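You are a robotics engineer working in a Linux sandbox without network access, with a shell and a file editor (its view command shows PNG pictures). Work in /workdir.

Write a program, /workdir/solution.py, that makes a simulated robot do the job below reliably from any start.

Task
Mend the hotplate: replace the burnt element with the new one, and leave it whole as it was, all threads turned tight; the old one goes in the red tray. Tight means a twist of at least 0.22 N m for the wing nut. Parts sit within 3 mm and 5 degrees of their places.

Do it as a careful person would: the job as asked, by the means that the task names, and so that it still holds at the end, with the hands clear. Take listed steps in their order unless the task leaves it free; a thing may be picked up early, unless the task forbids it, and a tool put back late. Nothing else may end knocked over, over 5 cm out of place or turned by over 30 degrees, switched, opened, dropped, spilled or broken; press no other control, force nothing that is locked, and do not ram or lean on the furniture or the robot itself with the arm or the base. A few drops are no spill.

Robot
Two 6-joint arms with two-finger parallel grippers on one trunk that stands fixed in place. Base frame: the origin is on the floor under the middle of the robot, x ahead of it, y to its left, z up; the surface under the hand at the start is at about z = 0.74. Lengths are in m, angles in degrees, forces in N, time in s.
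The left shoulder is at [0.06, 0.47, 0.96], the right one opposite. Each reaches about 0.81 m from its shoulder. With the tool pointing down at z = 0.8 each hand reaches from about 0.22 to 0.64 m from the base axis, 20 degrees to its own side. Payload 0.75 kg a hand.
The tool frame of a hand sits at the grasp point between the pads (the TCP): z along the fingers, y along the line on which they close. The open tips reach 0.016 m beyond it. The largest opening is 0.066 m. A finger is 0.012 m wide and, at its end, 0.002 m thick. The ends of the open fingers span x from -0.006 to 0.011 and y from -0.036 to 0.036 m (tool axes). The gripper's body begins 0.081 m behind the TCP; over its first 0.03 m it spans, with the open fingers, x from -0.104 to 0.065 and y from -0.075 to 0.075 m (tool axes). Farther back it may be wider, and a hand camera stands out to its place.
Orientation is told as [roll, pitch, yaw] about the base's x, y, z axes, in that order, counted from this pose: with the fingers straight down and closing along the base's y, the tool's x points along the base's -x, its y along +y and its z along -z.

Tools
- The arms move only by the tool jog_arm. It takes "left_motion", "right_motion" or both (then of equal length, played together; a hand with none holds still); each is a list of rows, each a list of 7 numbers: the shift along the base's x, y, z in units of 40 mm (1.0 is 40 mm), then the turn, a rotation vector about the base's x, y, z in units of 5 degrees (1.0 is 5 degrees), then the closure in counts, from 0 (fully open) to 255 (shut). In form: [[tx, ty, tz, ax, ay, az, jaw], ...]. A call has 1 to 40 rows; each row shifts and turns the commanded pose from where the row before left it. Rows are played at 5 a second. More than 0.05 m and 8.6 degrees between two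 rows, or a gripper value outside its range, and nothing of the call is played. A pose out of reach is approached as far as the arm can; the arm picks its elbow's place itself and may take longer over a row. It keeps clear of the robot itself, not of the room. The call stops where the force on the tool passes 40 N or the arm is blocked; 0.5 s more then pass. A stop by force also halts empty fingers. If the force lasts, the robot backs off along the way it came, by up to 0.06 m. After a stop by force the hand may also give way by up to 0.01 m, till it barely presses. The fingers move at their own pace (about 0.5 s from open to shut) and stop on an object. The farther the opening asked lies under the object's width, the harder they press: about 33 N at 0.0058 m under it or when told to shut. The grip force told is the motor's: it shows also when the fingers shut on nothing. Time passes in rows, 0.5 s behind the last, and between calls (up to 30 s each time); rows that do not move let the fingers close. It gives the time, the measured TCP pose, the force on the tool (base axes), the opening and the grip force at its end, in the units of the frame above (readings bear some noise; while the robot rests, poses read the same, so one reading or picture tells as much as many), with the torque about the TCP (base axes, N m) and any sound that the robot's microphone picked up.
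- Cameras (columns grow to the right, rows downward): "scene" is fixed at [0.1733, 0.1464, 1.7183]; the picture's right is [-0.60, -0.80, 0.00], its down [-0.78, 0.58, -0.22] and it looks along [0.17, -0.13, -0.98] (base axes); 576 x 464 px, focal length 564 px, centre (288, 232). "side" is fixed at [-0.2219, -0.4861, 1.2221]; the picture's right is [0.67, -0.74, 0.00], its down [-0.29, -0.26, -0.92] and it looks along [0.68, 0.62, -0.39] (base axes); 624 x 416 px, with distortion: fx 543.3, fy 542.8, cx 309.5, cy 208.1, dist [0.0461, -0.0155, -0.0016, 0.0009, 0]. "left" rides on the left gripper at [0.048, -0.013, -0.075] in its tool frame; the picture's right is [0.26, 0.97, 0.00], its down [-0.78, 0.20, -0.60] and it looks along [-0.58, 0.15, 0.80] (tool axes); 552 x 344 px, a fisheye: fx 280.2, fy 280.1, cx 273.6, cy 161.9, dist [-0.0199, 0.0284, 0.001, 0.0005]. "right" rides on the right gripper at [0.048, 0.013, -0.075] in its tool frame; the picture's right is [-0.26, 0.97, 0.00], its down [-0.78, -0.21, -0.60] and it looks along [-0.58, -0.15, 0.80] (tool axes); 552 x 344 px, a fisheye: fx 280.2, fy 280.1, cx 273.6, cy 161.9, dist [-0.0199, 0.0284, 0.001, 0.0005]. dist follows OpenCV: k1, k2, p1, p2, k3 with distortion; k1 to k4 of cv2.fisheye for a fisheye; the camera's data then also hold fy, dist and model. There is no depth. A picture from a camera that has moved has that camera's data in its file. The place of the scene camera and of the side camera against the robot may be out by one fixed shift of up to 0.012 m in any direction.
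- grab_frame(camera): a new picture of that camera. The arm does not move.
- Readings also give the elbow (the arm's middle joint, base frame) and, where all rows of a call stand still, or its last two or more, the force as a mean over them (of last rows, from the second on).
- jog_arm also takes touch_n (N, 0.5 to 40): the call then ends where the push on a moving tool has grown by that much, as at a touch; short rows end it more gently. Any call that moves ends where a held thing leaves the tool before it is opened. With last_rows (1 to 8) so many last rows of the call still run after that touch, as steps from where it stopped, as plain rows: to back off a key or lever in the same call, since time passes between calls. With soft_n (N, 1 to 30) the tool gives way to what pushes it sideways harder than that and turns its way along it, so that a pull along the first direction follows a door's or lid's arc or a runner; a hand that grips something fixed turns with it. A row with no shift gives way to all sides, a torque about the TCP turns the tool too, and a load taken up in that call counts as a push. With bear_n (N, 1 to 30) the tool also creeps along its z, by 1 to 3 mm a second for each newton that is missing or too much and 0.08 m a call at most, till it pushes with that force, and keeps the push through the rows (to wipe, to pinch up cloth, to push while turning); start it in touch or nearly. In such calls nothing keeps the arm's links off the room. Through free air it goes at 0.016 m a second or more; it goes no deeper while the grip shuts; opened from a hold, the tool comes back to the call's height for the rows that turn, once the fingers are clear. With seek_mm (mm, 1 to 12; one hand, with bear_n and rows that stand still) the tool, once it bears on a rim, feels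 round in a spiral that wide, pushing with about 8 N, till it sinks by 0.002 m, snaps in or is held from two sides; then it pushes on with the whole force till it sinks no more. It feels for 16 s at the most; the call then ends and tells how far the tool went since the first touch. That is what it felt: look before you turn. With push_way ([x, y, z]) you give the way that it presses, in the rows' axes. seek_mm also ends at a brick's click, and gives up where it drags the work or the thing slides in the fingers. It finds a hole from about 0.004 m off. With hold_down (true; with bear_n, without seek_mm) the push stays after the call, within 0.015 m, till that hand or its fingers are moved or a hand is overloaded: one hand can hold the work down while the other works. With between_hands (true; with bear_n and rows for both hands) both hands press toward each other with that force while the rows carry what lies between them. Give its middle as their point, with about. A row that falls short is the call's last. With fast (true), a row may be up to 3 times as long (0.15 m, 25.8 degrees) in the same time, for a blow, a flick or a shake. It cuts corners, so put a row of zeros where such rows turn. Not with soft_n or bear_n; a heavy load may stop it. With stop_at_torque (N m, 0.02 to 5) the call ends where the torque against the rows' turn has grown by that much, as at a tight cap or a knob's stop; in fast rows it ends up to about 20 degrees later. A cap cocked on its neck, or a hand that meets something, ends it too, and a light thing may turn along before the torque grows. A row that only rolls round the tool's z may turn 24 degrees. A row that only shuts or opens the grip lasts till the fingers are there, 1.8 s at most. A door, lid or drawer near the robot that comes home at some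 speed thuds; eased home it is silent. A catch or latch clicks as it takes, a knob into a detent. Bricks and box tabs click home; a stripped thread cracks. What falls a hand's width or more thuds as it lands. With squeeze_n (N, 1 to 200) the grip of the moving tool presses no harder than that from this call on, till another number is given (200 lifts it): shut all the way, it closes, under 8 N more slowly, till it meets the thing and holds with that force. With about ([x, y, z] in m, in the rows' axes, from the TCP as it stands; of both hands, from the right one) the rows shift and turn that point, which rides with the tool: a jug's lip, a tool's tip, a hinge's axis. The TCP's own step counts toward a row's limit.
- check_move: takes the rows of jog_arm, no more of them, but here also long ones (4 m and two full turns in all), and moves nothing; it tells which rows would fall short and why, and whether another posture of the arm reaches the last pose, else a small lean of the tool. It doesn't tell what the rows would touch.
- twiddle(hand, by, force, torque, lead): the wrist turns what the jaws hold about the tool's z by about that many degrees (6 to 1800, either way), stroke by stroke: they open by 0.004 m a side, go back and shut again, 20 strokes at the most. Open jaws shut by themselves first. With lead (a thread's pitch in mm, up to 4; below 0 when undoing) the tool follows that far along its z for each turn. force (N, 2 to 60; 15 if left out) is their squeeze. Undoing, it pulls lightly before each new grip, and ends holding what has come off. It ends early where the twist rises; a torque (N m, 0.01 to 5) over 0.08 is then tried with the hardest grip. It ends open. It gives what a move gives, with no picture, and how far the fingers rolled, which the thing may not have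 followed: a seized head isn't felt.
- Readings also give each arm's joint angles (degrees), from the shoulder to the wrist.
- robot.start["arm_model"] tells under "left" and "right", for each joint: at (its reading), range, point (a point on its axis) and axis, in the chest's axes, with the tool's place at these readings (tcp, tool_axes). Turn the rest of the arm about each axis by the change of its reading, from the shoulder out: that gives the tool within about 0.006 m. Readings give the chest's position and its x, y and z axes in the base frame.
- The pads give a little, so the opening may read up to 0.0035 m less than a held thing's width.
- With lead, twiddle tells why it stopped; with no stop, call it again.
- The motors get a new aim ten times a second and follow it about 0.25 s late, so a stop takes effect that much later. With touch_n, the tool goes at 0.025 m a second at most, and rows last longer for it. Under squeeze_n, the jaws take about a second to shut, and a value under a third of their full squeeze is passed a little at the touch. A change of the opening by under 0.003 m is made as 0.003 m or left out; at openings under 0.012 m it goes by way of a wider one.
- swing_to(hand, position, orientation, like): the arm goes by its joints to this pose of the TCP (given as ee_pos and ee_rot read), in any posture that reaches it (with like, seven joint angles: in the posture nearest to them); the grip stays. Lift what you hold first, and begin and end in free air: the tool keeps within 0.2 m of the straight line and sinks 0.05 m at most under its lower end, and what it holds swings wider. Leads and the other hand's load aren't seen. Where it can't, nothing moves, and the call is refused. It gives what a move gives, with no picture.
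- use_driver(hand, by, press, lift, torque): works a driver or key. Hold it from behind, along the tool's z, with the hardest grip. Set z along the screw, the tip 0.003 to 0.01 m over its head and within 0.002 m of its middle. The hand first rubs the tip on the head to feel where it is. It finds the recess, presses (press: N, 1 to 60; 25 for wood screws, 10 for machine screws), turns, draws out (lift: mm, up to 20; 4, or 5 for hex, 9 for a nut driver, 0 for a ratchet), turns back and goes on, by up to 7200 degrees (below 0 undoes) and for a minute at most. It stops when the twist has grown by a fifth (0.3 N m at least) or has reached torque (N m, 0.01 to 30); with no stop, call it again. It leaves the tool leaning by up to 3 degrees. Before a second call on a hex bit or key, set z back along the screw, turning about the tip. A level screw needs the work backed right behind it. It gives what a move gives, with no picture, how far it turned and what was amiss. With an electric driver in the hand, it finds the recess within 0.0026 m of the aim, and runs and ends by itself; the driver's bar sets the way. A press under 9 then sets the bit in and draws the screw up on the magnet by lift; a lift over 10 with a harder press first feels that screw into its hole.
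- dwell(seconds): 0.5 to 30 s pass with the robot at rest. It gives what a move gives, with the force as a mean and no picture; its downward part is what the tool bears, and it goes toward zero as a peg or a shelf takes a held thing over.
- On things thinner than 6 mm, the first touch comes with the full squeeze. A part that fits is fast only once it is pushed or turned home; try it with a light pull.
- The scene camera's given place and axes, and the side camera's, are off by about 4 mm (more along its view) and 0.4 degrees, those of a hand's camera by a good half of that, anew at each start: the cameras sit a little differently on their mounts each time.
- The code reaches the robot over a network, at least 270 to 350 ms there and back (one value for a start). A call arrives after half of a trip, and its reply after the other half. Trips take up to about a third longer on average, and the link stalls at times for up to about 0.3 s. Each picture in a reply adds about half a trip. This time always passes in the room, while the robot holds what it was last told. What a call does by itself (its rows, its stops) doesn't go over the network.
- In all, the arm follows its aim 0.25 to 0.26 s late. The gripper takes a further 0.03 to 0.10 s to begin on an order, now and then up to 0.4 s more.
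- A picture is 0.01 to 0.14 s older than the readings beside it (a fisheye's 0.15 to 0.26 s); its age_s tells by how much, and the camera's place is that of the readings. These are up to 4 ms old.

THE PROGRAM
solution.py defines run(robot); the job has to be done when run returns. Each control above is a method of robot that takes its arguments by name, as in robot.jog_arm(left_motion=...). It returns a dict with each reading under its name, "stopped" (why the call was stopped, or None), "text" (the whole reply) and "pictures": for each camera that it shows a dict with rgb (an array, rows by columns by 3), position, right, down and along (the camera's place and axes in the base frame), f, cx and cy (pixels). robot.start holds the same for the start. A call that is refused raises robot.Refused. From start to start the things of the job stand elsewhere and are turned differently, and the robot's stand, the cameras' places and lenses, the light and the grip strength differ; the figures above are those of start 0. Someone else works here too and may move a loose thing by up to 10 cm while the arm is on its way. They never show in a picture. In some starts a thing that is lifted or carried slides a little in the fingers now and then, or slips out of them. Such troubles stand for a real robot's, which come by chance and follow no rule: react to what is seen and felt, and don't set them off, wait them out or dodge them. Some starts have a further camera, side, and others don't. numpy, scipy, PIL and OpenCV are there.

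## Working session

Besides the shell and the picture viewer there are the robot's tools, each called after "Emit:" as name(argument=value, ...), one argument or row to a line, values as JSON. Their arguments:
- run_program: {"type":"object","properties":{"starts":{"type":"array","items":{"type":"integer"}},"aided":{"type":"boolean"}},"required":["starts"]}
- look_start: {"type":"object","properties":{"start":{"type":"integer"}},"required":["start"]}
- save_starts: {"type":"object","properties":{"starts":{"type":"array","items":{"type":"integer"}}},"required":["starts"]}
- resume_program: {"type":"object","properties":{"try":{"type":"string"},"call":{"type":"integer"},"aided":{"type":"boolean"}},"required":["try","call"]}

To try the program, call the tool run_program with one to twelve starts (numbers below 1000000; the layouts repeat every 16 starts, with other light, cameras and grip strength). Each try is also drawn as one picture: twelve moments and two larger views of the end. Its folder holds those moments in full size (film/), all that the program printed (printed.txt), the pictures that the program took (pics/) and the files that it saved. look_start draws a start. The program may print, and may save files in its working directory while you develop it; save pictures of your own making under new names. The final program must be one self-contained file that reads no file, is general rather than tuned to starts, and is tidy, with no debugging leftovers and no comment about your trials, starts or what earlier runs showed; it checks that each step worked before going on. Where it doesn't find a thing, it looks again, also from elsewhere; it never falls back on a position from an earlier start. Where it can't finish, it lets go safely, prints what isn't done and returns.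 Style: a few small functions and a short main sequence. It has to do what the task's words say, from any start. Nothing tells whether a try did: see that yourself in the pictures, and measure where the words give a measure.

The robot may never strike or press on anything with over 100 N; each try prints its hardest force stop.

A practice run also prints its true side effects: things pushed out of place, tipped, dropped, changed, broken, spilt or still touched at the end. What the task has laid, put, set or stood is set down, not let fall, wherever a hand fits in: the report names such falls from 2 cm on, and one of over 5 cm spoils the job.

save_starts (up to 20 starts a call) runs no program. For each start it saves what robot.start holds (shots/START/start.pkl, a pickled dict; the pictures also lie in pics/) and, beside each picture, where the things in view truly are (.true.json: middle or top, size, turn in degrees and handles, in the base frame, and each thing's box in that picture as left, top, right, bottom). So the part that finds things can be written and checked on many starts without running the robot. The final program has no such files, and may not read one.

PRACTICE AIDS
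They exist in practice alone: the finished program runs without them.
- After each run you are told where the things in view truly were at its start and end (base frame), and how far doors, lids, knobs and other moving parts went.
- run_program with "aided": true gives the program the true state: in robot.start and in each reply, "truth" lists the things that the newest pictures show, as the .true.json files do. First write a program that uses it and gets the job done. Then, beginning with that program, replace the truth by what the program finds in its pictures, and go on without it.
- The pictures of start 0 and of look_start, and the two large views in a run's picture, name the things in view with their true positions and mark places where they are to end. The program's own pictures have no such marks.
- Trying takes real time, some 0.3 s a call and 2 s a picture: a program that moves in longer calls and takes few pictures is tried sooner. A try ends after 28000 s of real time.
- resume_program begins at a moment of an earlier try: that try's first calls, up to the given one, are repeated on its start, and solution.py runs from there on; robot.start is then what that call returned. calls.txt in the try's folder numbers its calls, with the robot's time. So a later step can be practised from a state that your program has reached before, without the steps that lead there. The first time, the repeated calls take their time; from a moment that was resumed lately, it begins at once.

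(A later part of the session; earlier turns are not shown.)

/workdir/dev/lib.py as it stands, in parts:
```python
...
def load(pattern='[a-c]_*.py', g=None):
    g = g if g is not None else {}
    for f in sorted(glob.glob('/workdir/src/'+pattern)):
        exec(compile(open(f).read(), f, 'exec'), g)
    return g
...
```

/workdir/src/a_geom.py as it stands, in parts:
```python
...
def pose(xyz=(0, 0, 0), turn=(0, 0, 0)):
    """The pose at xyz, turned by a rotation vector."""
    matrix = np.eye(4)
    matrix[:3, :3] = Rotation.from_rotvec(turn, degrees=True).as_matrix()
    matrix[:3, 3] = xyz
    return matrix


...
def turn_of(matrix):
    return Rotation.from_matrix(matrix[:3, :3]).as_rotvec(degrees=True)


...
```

View /workdir/tmp/a.png

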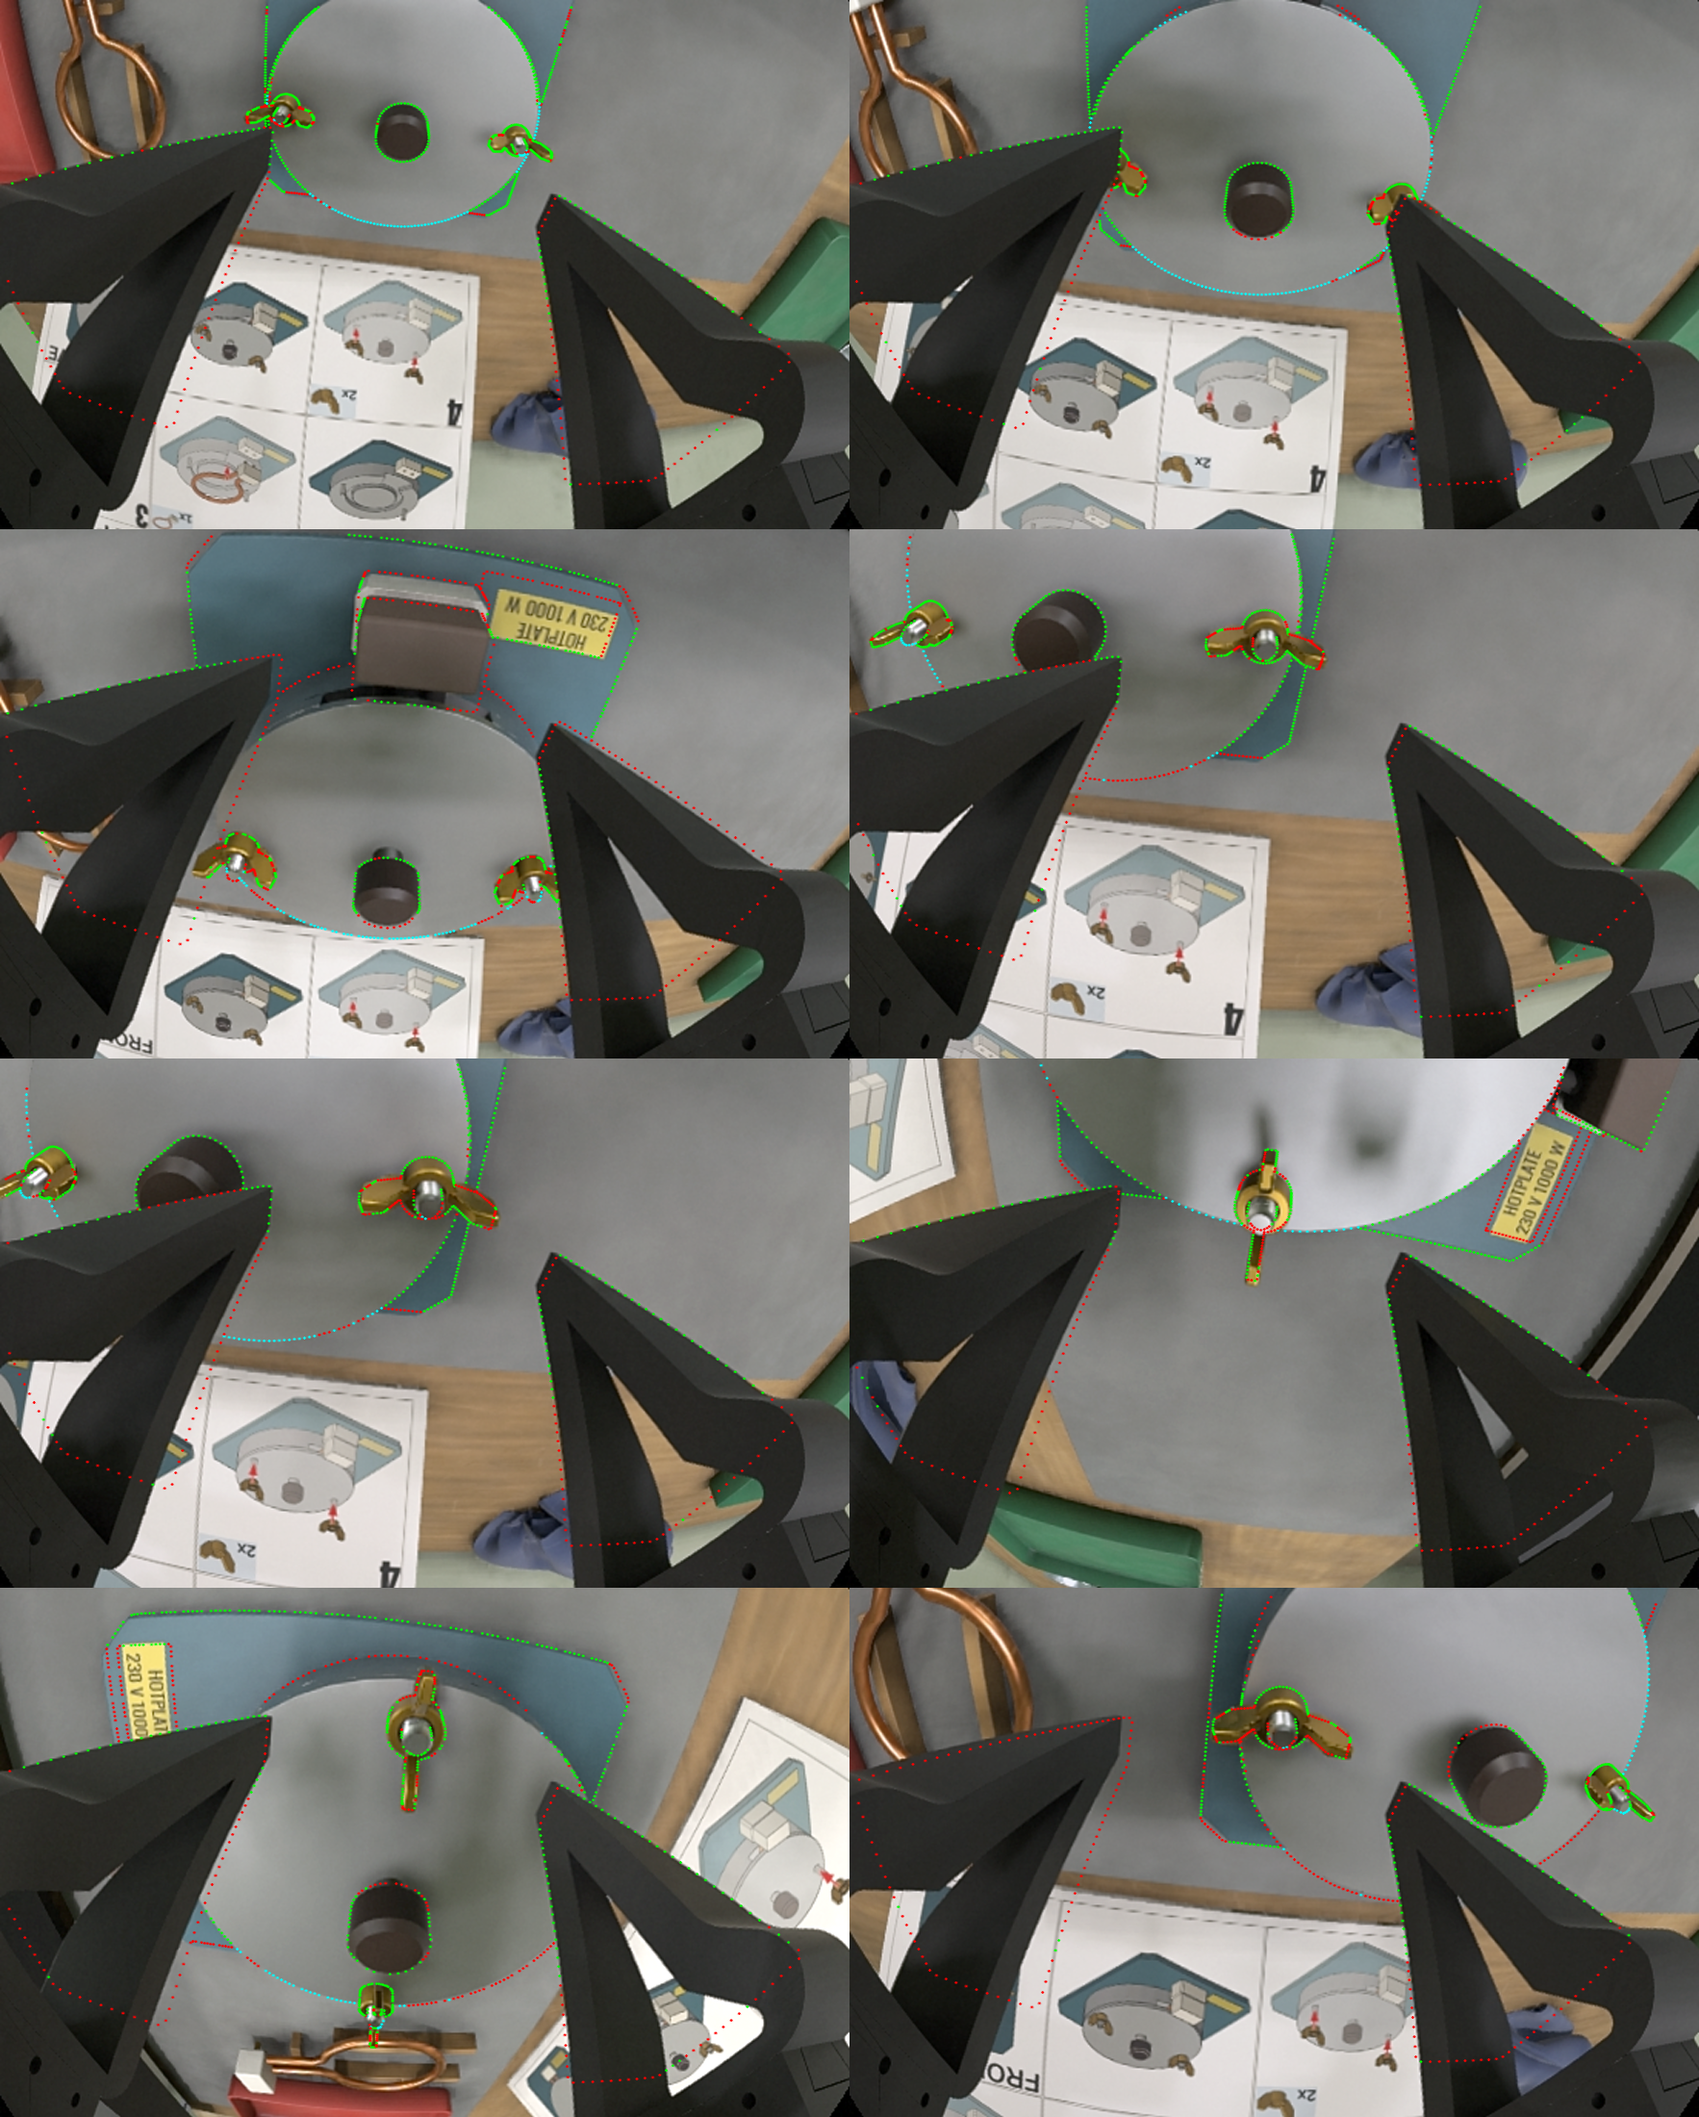

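```bash
cd /workdir; cat > solution.py <<'E'
import numpy as np, pickle, os, time
from scipy.spatial.transform import Rotation as Rot
R0=np.diag([-1.,1,-1])
def rot(rpy): return Rot.from_euler('xyz',rpy,degrees=True).as_matrix()@R0
LOG=[]
class Arm:
    def __init__(s,robot,side):
        s.r=robot; s.side=side; s.jaw=0; s.last=robot.start
        s.p=np.array(s.last[side+'_ee_pos']); s.R=rot(s.last[side+'_ee_rot'])
    def go(s,p,R,jaw=None,step=0.03,hold=2,tag='',**kw):
        if jaw is not None: s.jaw=jaw
        d=np.array(p)-s.p; w=Rot.from_matrix(R@s.R.T).as_rotvec(degrees=True)
        n=max(1,int(np.ceil(max(np.linalg.norm(d)/step,np.linalg.norm(w)/7))))
        rows=[[*(d/n/0.04),*(w/n/5),s.jaw]]*n+[[0]*6+[s.jaw]]*hold
        s.last=s.r.jog_arm(**{s.side+'_motion':[[float(x) for x in r] for r in rows]},**kw)
        s.p=np.array(p,float); s.R=R
        LOG.append(dict(side=s.side,p=s.p,R=s.R,jaw=s.jaw,tag=tag,r={k:v for k,v in s.last.items() if k!='truth'}))
    def snap(s):
        LOG[-1]['pic']=s.r.grab_frame(camera=s.side)['pictures'][s.side]
def run(robot):
    T={t['name']:t for t in robot.start['truth']}
    c=np.array(T['plate cover']['centre'])
    L=Arm(robot,'left'); Rr=Arm(robot,'right')
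    Rr.go([0.3,-0.3,1.0],rot([0,0,0]))
    for p,r in [([-0.13,0,0.15],(0,0,0)),([-0.11,0,0.07],(0,0,0)),([-0.13,0.03,0.03],(0,0,0)),([-0.14,0.03,0.03],(0,-25,0)),([-0.1,0.08,0.04],(-25,0,-40)),([-0.03,0.09,0.04],(-25,0,-90)),([-0.03,0.07,0.12],(0,0,-90)),([-0.03,-0.07,0.12],(0,0,90))]:
        L.go(c+p,rot(r),tag='view'); L.snap()
    for yaw in (90,50,10,-30,-70,-110,-150):
        L.go(c+[-0.03,0.03,0.09],rot((0,0,yaw)),tag='roll'); L.snap()
    for yaw in (-120,-60,-20,30):
        L.go(c+[0,0.068,0.035],rot((0,0,yaw)),tag='nut'); L.snap()
    rng=np.random.default_rng(0); p0=c+[0,0.068,0.06]; p=p0.copy()
    for i in range(40):
        p=p0+0.7*(p-p0)+rng.normal(size=3)*[0.004,0.004,0.006]*(1+2*(i%4==0))
        L.go(p,rot(rng.normal(size=3)*0.7),tag='small',hold=1+i%3)
        if i%4==0: L.snap()
    for j in (0,64,128,192,255,192,128,64,0):
        L.go(c+[-0.05,0.25,0.03],rot([0,0,0]),jaw=j,hold=5,tag='jaw'); L.snap()
    L.go([0.3,0.4,1.0],rot([0,0,0]))
    e=np.array(T['new element']['centre'])
    for p,r in [([-0.07,0,0.12],(0,0,0)),([-0.1,0,0.06],(0,0,0)),([-0.07,0,0.05],(0,0,0)),([-0.11,0,0.05],(0,-30,0)),([-0.07,-0.05,0.06],(30,0,60)),([-0.03,-0.05,0.08],(10,0,100)),([0,0,0.08],(0,0,150))]:
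        Rr.go(e+p,rot(r),tag='el'); Rr.snap()
    pickle.dump((LOG,robot.start['arm_model'],robot.start['truth']),open('log.pkl','wb'))
E
```

```text
(no output)
```

Emit:
run_program(
  starts=[1,3,14],
  aided=true,
)

```text
start 1: the program ran to its end; ended at 183 s after 122 calls; force stops 0; side effects: none; picture: runs/003_start1/film.png
truly, at the start (base frame, m): new element middle [0.389, -0.09, 0.774], turned -90.0 degrees; plate cover middle [0.39, 0.13, 0.808], turned -90.0 degrees; wing nut middle [0.39, 0.198, 0.806], turned -90.0 degrees; wing nut middle [0.39, 0.062, 0.806], turned -90.0 degrees; burnt element middle [0.359, 0.13, 0.788], turned -90.0 degrees; hot tray top [0.37, -0.237, 0.756], turned -90.0 degrees; red tray middle [0.37, -0.237, 0.767], turned -90.0 degrees; hotplate middle [0.37, 0.13, 0.783], turned -90.0 degrees; repair board middle [0.35, 0.13, 0.754], turned -90.0 degrees; hotplate leaflet middle [0.677, 0.077, 0.873], turned -94.0 degrees
truly, at the end (base frame, m): new element middle [0.389, -0.09, 0.774], turned -90.0 degrees; plate cover middle [0.39, 0.13, 0.808], turned -90.0 degrees; wing nut middle [0.39, 0.198, 0.806], turned -90.0 degrees; wing nut middle [0.39, 0.062, 0.806], turned -90.0 degrees; burnt element middle [0.359, 0.13, 0.788], turned -90.0 degrees; hot tray top [0.37, -0.237, 0.756], turned -90.0 degrees; red tray middle [0.37, -0.237, 0.767], turned -90.0 degrees; hotplate middle [0.37, 0.13, 0.783], turned -90.0 degrees; repair board middle [0.35, 0.13, 0.754], turned -90.0 degrees; hotplate leaflet middle [0.677, 0.077, 0.873], turned -94.0 degrees

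start 3: the program ran to its end; ended at 181 s after 122 calls; force stops 0; side effects: none; picture: runs/003_start3/film.png
truly, at the start (base frame, m): new element middle [0.389, -0.04, 0.774], turned -90.0 degrees; plate cover middle [0.39, 0.18, 0.808], turned -90.0 degrees; wing nut middle [0.39, 0.248, 0.806], turned -90.0 degrees; wing nut middle [0.39, 0.112, 0.806], turned -90.0 degrees; burnt element middle [0.359, 0.18, 0.788], turned -90.0 degrees; hot tray top [0.37, -0.187, 0.756], turned -90.0 degrees; red tray middle [0.37, -0.187, 0.767], turned -90.0 degrees; hotplate middle [0.37, 0.18, 0.783], turned -90.0 degrees; repair board middle [0.35, 0.18, 0.754], turned -90.0 degrees; hotplate leaflet middle [0.66, 0.099, 0.873], turned -92.0 degrees
truly, at the end (base frame, m): new element middle [0.389, -0.04, 0.774], turned -90.0 degrees; plate cover middle [0.39, 0.18, 0.808], turned -90.0 degrees; wing nut middle [0.39, 0.248, 0.806], turned -90.0 degrees; wing nut middle [0.39, 0.112, 0.806], turned -90.0 degrees; burnt element middle [0.359, 0.18, 0.788], turned -90.0 degrees; hot tray top [0.37, -0.187, 0.756], turned -90.0 degrees; red tray middle [0.37, -0.187, 0.767], turned -90.0 degrees; hotplate middle [0.37, 0.18, 0.783], turned -90.0 degrees; repair board middle [0.35, 0.18, 0.754], turned -90.0 degrees; hotplate leaflet middle [0.66, 0.099, 0.873], turned -92.0 degrees

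start 14: the program ran to its end; ended at 181 s after 122 calls; force stops 0; side effects: none; picture: runs/003_start14/film.png
truly, at the start (base frame, m): new element middle [0.439, 0.01, 0.774], turned -90.0 degrees; plate cover middle [0.44, 0.23, 0.808], turned -90.0 degrees; wing nut middle [0.44, 0.298, 0.806], turned -90.0 degrees; wing nut middle [0.44, 0.162, 0.806], turned -90.0 degrees; burnt element middle [0.409, 0.23, 0.788], turned -90.0 degrees; hot tray top [0.42, -0.137, 0.756], turned -90.0 degrees; red tray middle [0.42, -0.137, 0.767], turned -90.0 degrees; hotplate middle [0.42, 0.23, 0.783], turned -90.0 degrees; repair board middle [0.4, 0.23, 0.754], turned -90.0 degrees
truly, at the end (base frame, m): new element middle [0.439, 0.01, 0.774], turned -90.0 degrees; plate cover middle [0.44, 0.23, 0.808], turned -90.0 degrees; wing nut middle [0.44, 0.298, 0.806], turned -90.0 degrees; wing nut middle [0.44, 0.162, 0.806], turned -90.0 degrees; burnt element middle [0.409, 0.23, 0.788], turned -90.0 degrees; hot tray top [0.42, -0.137, 0.756], turned -90.0 degrees; red tray middle [0.42, -0.137, 0.767], turned -90.0 degrees; hotplate middle [0.42, 0.23, 0.783], turned -90.0 degrees; repair board middle [0.4, 0.23, 0.754], turned -90.0 degrees; hotplate leaflet middle [0.73, 0.207, 0.873], turned -80.0 degrees
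```

```bash
cd /workdir; cat > tmp/t4.py <<'E'
import sys; sys.path.insert(0,'dev')
from lib import *
load(g=globals())
np.set_printoptions(precision=2,suppress=True,linewidth=200)
def fk(m,q):
    T=np.eye(4)
    for a,p,d in zip(m['axis'],m['point'],np.array(q)-m['at']):
        T=T@pose(p,np.array(a)*d)@pose(-np.array(p))
    t=np.eye(4); t[:3,:3]=np.array(m['tool_axes']).T; t[:3,3]=m['tcp']
    return at(z=.96)@T@pose(t[:3,3],turn_of(t))
def err(A,B): return np.r_[(A[:3,3]-B[:3,3])*1000,turn_of(A@inv(B))]
def ik(m,T,q):
    q=np.array(q,float); J6=[0,1,3,4,5,6]
    for i in range(6):
        F=fk(m,q); J=np.column_stack([err(fk(m,q+0.01*np.eye(7)[j]),F)/0.01 for j in J6])
        q[J6]+=np.linalg.solve(J,err(T,F))
    return q
def rd(r,s):
    T=np.eye(4); T[:3,:3]=Rotation.from_euler('xyz',r[s+'_ee_rot'],degrees=True).as_matrix(); T=T@DOWN; T[:3,3]=r[s+'_ee_pos']; return T
if __name__=='__main__':
  for st in (1,14):
    LOG,AM,TR=pickle.load(open(f'runs/003_start{st}/log.pkl','rb'))
    prev=None
    for e in LOG[1:(60 if st==1 else 40)]:
        s=e['side']; r=e['r']; q=np.array(r[s+'_joint angles']); C=np.eye(4); C[:3,:3]=e['R']; C[:3,3]=e['p']
        qc=ik(AM[s],C,q); qm=ik(AM[s],rd(r,s),q); J=[0,1,3,4,5,6]
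        if prev is not None: print(e['tag'][:2],'dc',(qc-prev[0])[J],'dm',(qm-prev[1])[J],'lag',(qc-qm)[J], 'fk %.2f'%abs(qm-q).max())
        prev=qc,qm
    print([ (e['jaw'],e['r']['left_grip_width']) for e in LOG if e['tag']=='jaw'])
E
python3 tmp/t4.py
```

```text
vi dc [ -2.44   7.83   5.26   0.   -13.09  -2.45] dm [ -2.34   7.5    5.7   -0.04 -13.34  -2.26] lag [-0.59  1.2  -0.56  0.38  0.16 -0.77] fk 0.08
vi dc [  0.08  -1.19  11.26   0.   -10.07   0.07] dm [-0.24 -0.04 11.4  -0.18 -9.89 -0.06] lag [-0.27  0.04 -0.7   0.56 -0.02 -0.64] fk 0.12
vi dc [ 14.01  -3.34  10.33 -37.86  -9.06  42.75] dm [ 14.12  -2.8    9.92 -37.81  -8.37  42.62] lag [-0.38 -0.49 -0.29  0.51 -0.7  -0.51] fk 0.05
vi dc [ -36.69    1.01   -4.35   69.51   12.52 -126.3 ] dm [ -36.99   -0.82   -3.39   70.44   11.83 -127.04] lag [-0.08  1.34 -1.25 -0.42 -0.01  0.23] fk 0.10
vi dc [ -1.46  16.9  -28.91 -18.2   26.53 -35.54] dm [ -2.03  17.87 -29.63 -17.6   27.19 -35.65] lag [ 0.5   0.37 -0.53 -1.02 -0.67  0.34] fk 0.07
vi dc [  8.95 -17.71   7.54 -13.54 -11.46  13.95] dm [  8.69 -16.02   6.41 -13.13 -10.71  12.92] lag [ 0.76 -1.33  0.6  -1.43 -1.43  1.37] fk 0.08
vi dc [ 11.82  19.9  -31.68   0.06  11.72 191.81] dm [ 13.08  19.08 -31.94  -2.45  11.96 193.75] lag [-0.5  -0.51  0.86  1.09 -1.67 -0.57] fk 0.06
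ro dc [ -7.87 -12.88  27.29   0.01 -14.4   -7.88] dm [ -7.43 -11.69  27.47  -0.04 -14.37  -7.12] lag [-0.93 -1.7   0.68  1.14 -1.7  -1.32] fk 0.09
ro dc [ -0.     0.    -0.     0.02   0.03 -40.01] dm [ -0.14  -0.55   1.01  -0.06  -1.41 -40.  ] lag [-0.8  -1.15 -0.33  1.21 -0.27 -1.33] fk 0.07
ro dc [ -0.     0.    -0.    -0.01   0.03 -40.  ] dm [ -0.39  -0.28   0.39   0.74  -0.66 -40.82] lag [-0.41 -0.87 -0.72  0.46  0.42 -0.51] fk 0.10
ro dc [  0.     0.    -0.    -0.03   0.02 -39.99] dm [ -0.29  -0.08   0.04   0.69   0.07 -40.69] lag [-0.12 -0.79 -0.77 -0.25  0.37  0.19] fk 0.06
ro dc [  0.     0.    -0.    -0.03  -0.   -39.99] dm [ -0.15  -0.09   0.02   0.62   0.46 -40.3 ] lag [ 0.03 -0.7  -0.79 -0.91 -0.09  0.5 ] fk 0.04
ro dc [  0.    -0.     0.    -0.02  -0.02 -39.99] dm [ -0.21  -0.06  -0.54   0.11   0.99 -39.96] lag [ 0.25 -0.64 -0.24 -1.05 -1.1   0.48] fk 0.09
ro dc [  0.    -0.     0.    -0.    -0.03 -40.  ] dm [  0.19  -0.02  -0.75  -0.52   0.94 -39.7 ] lag [ 0.05 -0.62  0.52 -0.53 -2.08  0.18] fk 0.07
nu dc [-6.44  4.4   4.8  -0.01 -9.18 23.57] dm [-6.62  3.47  4.56  0.71 -9.24 22.25] lag [ 0.23  0.31  0.76 -1.24 -2.02  1.5 ] fk 0.07
nu dc [-0.    0.   -0.    0.04  0.04 59.98] dm [-0.03  0.03  1.03  0.04 -1.36 60.14] lag [ 0.26  0.28 -0.28 -1.25 -0.62  1.34] fk 0.06
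nu dc [-0.   -0.    0.    0.04 -0.   39.98] dm [ 0.1   0.02  0.62 -0.75 -1.08 40.3 ] lag [ 0.16  0.25 -0.9  -0.46  0.45  1.02] fk 0.03
nu dc [-0.   -0.    0.    0.03 -0.03 49.98] dm [ 0.66 -0.02  0.15 -1.16 -0.14 51.62] lag [-0.5   0.27 -1.04  0.73  0.57 -0.62] fk 0.09
sm dc [  0.17  -3.28  -2.67  -0.35   5.72 -29.41] dm [  0.01  -2.17  -2.23   0.2    5.38 -29.75] lag [-0.33 -0.84 -1.48  0.18  0.91 -0.27] fk 0.02
sm dc [-1.17  0.48  0.9   0.82 -2.03 -1.8 ] dm [-1.31 -0.04  0.1   0.86 -1.33 -1.94] lag [-0.19 -0.32 -0.68  0.14  0.22 -0.14] fk 0.10
sm dc [ 1.25 -0.27  2.34 -0.31 -1.8   1.14] dm [ 0.96 -0.08  2.32 -0.23 -1.69  0.57] lag [ 0.09 -0.51 -0.66  0.07  0.12  0.43] fk 0.08
sm dc [-0.11  0.42 -0.83 -1.38  1.29  1.06] dm [-0.   -0.01 -0.02 -1.06  0.66  1.15] lag [-0.02 -0.09 -1.46 -0.25  0.75  0.35] fk 0.08
sm dc [-1.55  2.14 -0.85  1.56 -2.2  -2.45] dm [-1.41  0.8  -0.57  1.36 -1.82 -2.23] lag [-0.16  1.25 -1.75 -0.05  0.37  0.12] fk 0.07
sm dc [ 1.04 -0.47 -0.09 -0.6   1.57  1.45] dm [ 0.8   0.03 -0.1  -0.43  0.74  1.04] lag [ 0.07  0.75 -1.74 -0.21  1.21  0.53] fk 0.05
sm dc [ 0.96 -1.3   0.3  -1.35  0.68  2.47] dm [ 1.05  0.05 -0.06 -1.41  1.21  2.79] lag [-0.01 -0.6  -1.38 -0.15  0.67  0.21] fk 0.06
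sm dc [-1.79  0.52 -1.47  2.52  1.57 -2.74] dm [-1.63 -0.07 -1.12  2.32  1.42 -2.54] lag [-0.16 -0.01 -1.73  0.04  0.82  0.01] fk 0.08
sm dc [-3.09 -0.07 -1.36 -0.16  0.29 -3.91] dm [-3.1  -0.05 -1.4   0.01  0.3  -4.09] lag [-0.15 -0.03 -1.7  -0.13  0.81  0.19] fk 0.08
sm dc [ 2.14 -1.31  1.94 -1.79 -0.51  2.08] dm [ 1.96 -0.61  1.34 -1.78 -0.33  2.04] lag [ 0.03 -0.73 -1.1  -0.14  0.64  0.23] fk 0.05
sm dc [ 0.79 -0.35 -1.27  1.48  1.96  0.37] dm [ 0.87 -0.26 -0.82  1.29  1.87  0.42] lag [-0.04 -0.82 -1.55  0.05  0.72  0.17] fk 0.06
sm dc [-1.12 -0.26  0.58  0.95 -1.19 -0.9 ] dm [-0.95 -0.38  0.06  0.84 -1.   -0.84] lag [-0.21 -0.7  -1.03  0.16  0.53  0.11] fk 0.08
sm dc [ 0.73  0.01 -6.01 -0.94  5.96  1.39] dm [ 0.55  0.03 -5.74 -0.72  6.04  1.44] lag [-0.02 -0.72 -1.3  -0.07  0.45  0.06] fk 0.06
sm dc [-0.29 -0.55  3.29 -0.26 -2.28 -1.62] dm [-0.16 -0.17  2.45 -0.21 -2.01 -1.5 ] lag [-0.15 -1.1  -0.47 -0.11  0.19 -0.06] fk 0.05
sm dc [ 1.3  -0.44  1.93 -1.36 -0.84  3.84] dm [ 1.04 -0.73  2.16 -1.1  -0.98  3.12] lag [ 0.11 -0.81 -0.69 -0.37  0.33  0.65] fk 0.07
sm dc [-0.94 -0.11  2.34  1.72 -2.6  -2.17] dm [-0.52 -0.11  2.36  1.31 -2.7  -1.22] lag [-0.31 -0.81 -0.71  0.04  0.43 -0.29] fk 0.13
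sm dc [ 0.78  3.81  0.09  0.58 -4.06  0.41] dm [ 0.49  1.9   0.15  0.49 -3.79  0.21] lag [-0.01  1.1  -0.77  0.14  0.16 -0.09] fk 0.08
sm dc [ 0.91 -0.98 -0.45 -0.73  0.81  1.04] dm [ 0.97 -0.01 -0.13 -0.56  0.51  0.76] lag [-0.07  0.13 -1.08 -0.04  0.46  0.18] fk 0.11
sm dc [ 0.77 -0.69  1.63 -0.54  0.03  0.75] dm [ 0.98 -0.01  1.3  -0.79 -0.07  1.2 ] lag [-0.29 -0.55 -0.76  0.21  0.56 -0.26] fk 0.10
sm dc [-0.2   0.38 -2.93  0.11  3.32  0.41] dm [ 0.01  0.05 -2.37  0.18  3.25  0.1 ] lag [-0.51 -0.22 -1.32  0.14  0.63  0.05] fk 0.08
sm dc [-2.37 -0.71  1.12  0.85 -1.87 -4.14] dm [-2.61 -0.11  0.54  1.04 -1.58 -4.12] lag [-0.27 -0.82 -0.74 -0.05  0.34  0.03] fk 0.07
sm dc [ 1.09 -0.65  2.08 -0.73 -1.78  2.17] dm [ 0.72 -0.84  2.18 -0.41 -1.83  1.41] lag [ 0.1  -0.63 -0.84 -0.38  0.4   0.79] fk 0.05
sm dc [-0.47  1.11 -1.83 -0.06  2.96  0.18] dm [ 0.04  0.03 -1.09 -0.61  2.63  1.05] lag [-0.41  0.45 -1.58  0.17  0.73 -0.08] fk 0.05
sm dc [ 0.68 -2.12  2.96 -0.14 -1.67  0.22] dm [ 0.38 -1.05  2.28  0.02 -1.36  0.08] lag [-0.11 -0.62 -0.9   0.02  0.42  0.06] fk 0.07
sm dc [ 0.39  4.64  0.2  -0.3  -5.7   1.05] dm [ 0.36  3.1   0.08 -0.11 -5.17  0.94] lag [-0.08  0.92 -0.79 -0.17 -0.1   0.17] fk 0.08
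sm dc [-0.14 -0.36 -0.5   0.71  1.12 -2.35] dm [ 0.03  0.01  0.01  0.52  0.17 -1.97] lag [-0.26  0.56 -1.3   0.03  0.84 -0.21] fk 0.08
sm dc [-0.62 -0.06 -0.2   1.54 -0.27 -0.67] dm [-0.52 -0.03 -0.02  1.33 -0.02 -0.78] lag [-0.36  0.53 -1.47  0.24  0.6  -0.09] fk 0.11
sm dc [ 1.01 -1.58 -1.67 -1.81  4.02  1.2 ] dm [ 0.7  -0.34 -1.62 -1.4   3.74  1.12] lag [-0.06 -0.71 -1.52 -0.17  0.88 -0.01] fk 0.09
sm dc [-2.97 -0.12 -4.5   0.32  5.13 -1.81] dm [-2.94 -0.24 -4.25  0.22  5.18 -2.13] lag [-0.1  -0.59 -1.77 -0.06  0.83  0.31] fk 0.05
sm dc [ 1.46  0.48  2.03 -2.01 -3.65  2.  ] dm [ 1.18 -0.04  1.27 -1.78 -3.3   1.68] lag [ 0.17 -0.08 -1.02 -0.29  0.48  0.64] fk 0.04
sm dc [ 0.49 -0.19 -0.46  1.52  0.93  0.26] dm [ 0.67 -0.04 -0.07  0.8   0.98  0.66] lag [-0.01 -0.23 -1.4   0.43  0.43  0.24] fk 0.10
sm dc [ 0.08 -1.78  2.73 -0.57 -1.9  -0.92] dm [ 0.15 -1.24  1.99 -0.06 -1.62 -0.51] lag [-0.08 -0.77 -0.67 -0.08  0.15 -0.17] fk 0.06
sm dc [-0.29  3.08 -3.61 -1.    1.82  0.7 ] dm [-0.1   1.05 -2.83 -0.99  1.33  0.38] lag [-0.27  1.27 -1.45 -0.09  0.64  0.15] fk 0.08
sm dc [-0.07 -1.33  2.97  1.23 -2.8   0.26] dm [-0.05 -0.07  2.12  0.91 -2.3   0.42] lag [-0.29  0.01 -0.6   0.23  0.14 -0.01] fk 0.09
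sm dc [-0.07  0.33 -1.1   1.01  1.09 -0.13] dm [ 0.02  0.01 -0.35  0.95  0.71  0.03] lag [-0.39  0.33 -1.34  0.28  0.51 -0.16] fk 0.09
sm dc [-0.3  -0.27  1.32 -1.04 -0.07 -0.34] dm [-0.35  0.03  0.8  -0.78  0.09 -0.35] lag [-0.34  0.03 -0.83  0.02  0.35 -0.15] fk 0.07
sm dc [ 1.83  2.67 -1.41 -1.53 -0.1   0.82] dm [ 1.47  1.37 -0.51 -1.35 -0.05  0.58] lag [ 0.03  1.33 -1.72 -0.15  0.3   0.09] fk 0.07
sm dc [-0.57 -1.16  1.26  1.65 -0.26 -0.13] dm [-0.22  0.03  0.5   1.16 -0.43 -0.03] lag [-0.33  0.14 -0.96  0.34  0.47 -0.02] fk 0.06
sm dc [-0.06 -0.51  0.66  1.92 -1.31  0.15] dm [-0.12 -0.02  0.4   1.86 -1.01  0.19] lag [-0.27 -0.35 -0.7   0.4   0.17 -0.05] fk 0.13
sm dc [ 1.87 -0.67  2.47 -2.67 -3.87  1.4 ] dm [ 1.64 -0.29  2.62 -2.24 -3.91  1.11] lag [-0.04 -0.73 -0.86 -0.03  0.21  0.25] fk 0.07
[(0, 0.066), (64, 0.049), (128, 0.033), (192, 0.016), (255, 0.0), (192, 0.016), (128, 0.033), (64, 0.049), (0, 0.066)]
vi dc [ -2.2    9.36   4.71   0.   -14.06  -2.21] dm [ -1.97   9.37   4.68  -0.01 -14.05  -1.81] lag [-0.46  1.13 -0.18  0.3  -0.37 -0.62] fk 0.04
vi dc [ -1.6   -0.4   10.4    0.   -10.    -1.61] dm [-1.41 -0.01 10.35 -0.45 -9.95 -1.16] lag [-0.65  0.74 -0.13  0.76 -0.42 -1.07] fk 0.05
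vi dc [ 13.43  -6.44  14.8  -43.5  -16.7   50.24] dm [ 13.44  -5.37  14.91 -43.58 -16.07  50.25] lag [-0.66 -0.33 -0.24  0.85 -1.05 -1.08] fk 0.10
vi dc [ -37.52   10.69  -19.12   69.92   30.38 -130.51] dm [ -38.37    8.92  -17.82   71.2    28.81 -131.88] lag [ 0.19  1.44 -1.54 -0.44  0.51  0.28] fk 0.04
vi dc [  3.13  16.67 -28.58 -18.5   22.15 -33.45] dm [  2.73  17.51 -29.28 -17.97  23.07 -33.45] lag [ 0.58  0.6  -0.85 -0.96 -0.42  0.27] fk 0.10
vi dc [  6.86 -20.39  11.43  -8.01 -14.9    9.66] dm [  6.64 -18.44  10.46  -7.58 -14.49   8.68] lag [ 0.8  -1.35  0.13 -1.4  -0.83  1.25] fk 0.08
vi dc [ 15.6   14.09 -21.38   0.08   7.24 195.58] dm [ 16.61  12.99 -21.74  -2.22   8.09 196.78] lag [-0.21 -0.24  0.49  0.9  -1.68  0.06] fk 0.08
ro dc [-10.57  -8.5   19.51   0.01 -11.   -10.58] dm [-10.05  -6.86  19.32  -0.12 -11.2   -9.4 ] lag [-0.73 -1.88  0.67  1.03 -1.48 -1.12] fk 0.07
ro dc [  0.     0.01  -0.02   0.01   0.04 -40.  ] dm [ -0.03  -0.53   0.66  -0.28  -0.93 -39.72] lag [-0.7  -1.33 -0.    1.31 -0.52 -1.41] fk 0.05
ro dc [  0.01   0.01  -0.01  -0.02   0.03 -39.99] dm [ -0.22  -0.28   0.5    0.49  -0.75 -40.46] lag [-0.47 -1.05 -0.52  0.8   0.26 -0.94] fk 0.11
ro dc [  0.01   0.    -0.    -0.03   0.01 -39.98] dm [ -0.3   -0.18   0.15   0.69  -0.15 -40.51] lag [-0.16 -0.86 -0.66  0.08  0.42 -0.4 ] fk 0.06
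ro dc [  0.01  -0.01   0.01  -0.03  -0.01 -39.98] dm [ -0.36  -0.1    0.07   0.91   0.19 -41.07] lag [ 0.2  -0.77 -0.73 -0.86  0.22  0.69] fk 0.08
ro dc [  0.    -0.01   0.02  -0.02  -0.03 -39.99] dm [ -0.2   -0.1   -0.49   0.29   1.12 -40.24] lag [ 0.4  -0.68 -0.23 -1.17 -0.93  0.94] fk 0.14
ro dc [ -0.    -0.01   0.01   0.01  -0.04 -40.01] dm [ -0.04   0.08  -0.47  -0.14   0.53 -39.98] lag [ 0.43 -0.78  0.26 -1.03 -1.5   0.91] fk 0.05
nu dc [-6.61  6.71  1.47 -0.01 -8.16 23.4 ] dm [-6.46  5.62  1.1   0.17 -7.89 22.75] lag [ 0.29  0.32  0.64 -1.21 -1.78  1.57] fk 0.10
nu dc [-0.    0.01 -0.02  0.02  0.05 59.99] dm [-0.1  -0.    1.34 -0.38 -2.01 60.3 ] lag [ 0.38  0.33 -0.73 -0.81  0.28  1.25] fk 0.08
nu dc [-0.01  0.01 -0.01  0.04  0.01 39.97] dm [ 0.21 -0.    0.28 -0.4  -0.41 40.34] lag [ 0.17  0.34 -1.02 -0.37  0.7   0.88] fk 0.12
nu dc [-0.01 -0.    0.    0.04 -0.02 49.97] dm [ 0.49 -0.01  0.   -1.32  0.29 51.26] lag [-0.33  0.35 -1.02  1.    0.39 -0.41] fk 0.09
sm dc [  0.23  -3.45  -2.56  -0.28   5.71 -29.38] dm [  0.02  -2.11  -2.09   0.16   5.27 -29.24] lag [-0.12 -0.99 -1.48  0.56  0.83 -0.55] fk 0.06
sm dc [-1.2   0.88  0.28  1.   -1.6  -1.93] dm [-1.02 -0.05 -0.12  1.03 -1.24 -1.93] lag [-0.31 -0.06 -1.09  0.53  0.47 -0.55] fk 0.11
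sm dc [ 0.99 -0.59  2.87 -0.37 -2.09  0.92] dm [ 0.76 -0.02  2.3  -0.13 -1.79  0.32] lag [-0.08 -0.62 -0.52  0.29  0.17  0.05] fk 0.07
sm dc [-0.    0.43 -0.84 -1.62  0.95  1.33] dm [-0.03 -0.03 -0.13 -1.5   0.51  1.18] lag [-0.05 -0.17 -1.23  0.16  0.61  0.2 ] fk 0.07
sm dc [-1.31  2.6  -1.55  1.81 -1.58 -2.38] dm [-1.12  1.23 -1.1   1.66 -1.42 -1.72] lag [-0.24  1.2  -1.67  0.31  0.45 -0.46] fk 0.15
sm dc [ 1.01 -0.8   0.43 -0.89  1.2   1.59] dm [ 0.84  0.09 -0.14 -0.95  0.74  1.46] lag [-0.07  0.32 -1.09  0.37  0.91 -0.33] fk 0.06
sm dc [ 0.85 -1.6   0.74 -1.23  0.24  2.31] dm [ 0.64 -0.34  0.46 -0.96  0.29  1.76] lag [ 0.13 -0.94 -0.81  0.1   0.86  0.21] fk 0.11
sm dc [-1.6   1.03 -2.3   2.28  2.43 -2.47] dm [-1.31  0.   -1.39  2.13  2.17 -2.06] lag [-0.16  0.09 -1.73  0.25  1.12 -0.2 ] fk 0.05
sm dc [-2.91  0.88 -2.93  0.18  0.91 -3.89] dm [-2.86 -0.05 -3.22  0.01  1.33 -3.94] lag [-0.21  1.02 -1.43  0.42  0.69 -0.14] fk 0.05
sm dc [ 1.83 -1.95  2.96 -1.77 -1.3   1.78] dm [ 1.45  0.05  2.08 -1.2  -0.66  1.04] lag [ 0.18 -0.97 -0.55 -0.16  0.05  0.6 ] fk 0.10
sm dc [ 0.86 -0.64 -0.83  1.34  2.13  0.5 ] dm [ 1.01 -0.77  0.13  0.7   1.28  1.05] lag [ 0.03 -0.84 -1.51  0.48  0.9   0.04] fk 0.10
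sm dc [-1.16  0.11 -0.02  1.17 -0.72 -1.06] dm [-0.86  0.02 -0.16  1.38 -0.03 -1.02] lag [-0.27 -0.75 -1.36  0.27  0.21 -0.  ] fk 0.09
sm dc [ 1.17 -0.37 -5.43 -0.92  5.56  1.84] dm [ 0.87 -0.14 -5.4  -0.79  5.16  1.79] lag [ 0.03 -0.98 -1.39  0.13  0.61  0.05] fk 0.11
sm dc [-0.56 -0.37  3.01 -0.37 -2.26 -1.85] dm [-0.33 -0.41  2.42 -0.17 -2.06 -1.67] lag [-0.2  -0.94 -0.8  -0.07  0.41 -0.13] fk 0.03
sm dc [ 1.1  -0.82  2.53 -1.51 -1.39  3.71] dm [ 0.87 -0.91  2.48 -1.67 -1.33  3.22] lag [ 0.03 -0.86 -0.76  0.09  0.35  0.37] fk 0.09
sm dc [-1.13  0.26  1.78  1.78 -1.99 -2.41] dm [-0.89 -0.01  1.68  1.62 -2.11 -1.84] lag [-0.21 -0.59 -0.66  0.25  0.47 -0.2 ] fk 0.03
sm dc [ 1.02  3.58  0.59  0.62 -4.2   0.62] dm [ 0.84  1.81  0.83  0.49 -4.24  0.46] lag [-0.03  1.17 -0.9   0.39  0.51 -0.04] fk 0.07
sm dc [ 0.88 -1.28  0.01 -0.52  0.52  0.91] dm [ 0.9  -0.    0.25 -0.36  0.32  0.89] lag [-0.04 -0.1  -1.14  0.22  0.72 -0.02] fk 0.09
sm dc [ 0.56 -0.88  1.92 -0.82 -0.23  0.7 ] dm [ 0.49 -0.1   1.62 -0.74 -0.01  0.69] lag [ 0.02 -0.88 -0.84  0.14  0.5  -0.01] fk 0.06
sm dc [ 0.1   0.34 -2.89 -0.12  3.31  0.83] dm [ 0.04  0.   -2.24 -0.15  3.09  0.5 ] lag [ 0.08 -0.54 -1.48  0.18  0.73  0.31] fk 0.06
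[(0, 0.066), (64, 0.049), (128, 0.033), (192, 0.016), (255, 0.0), (192, 0.016), (128, 0.033), (64, 0.049), (0, 0.066)]
```

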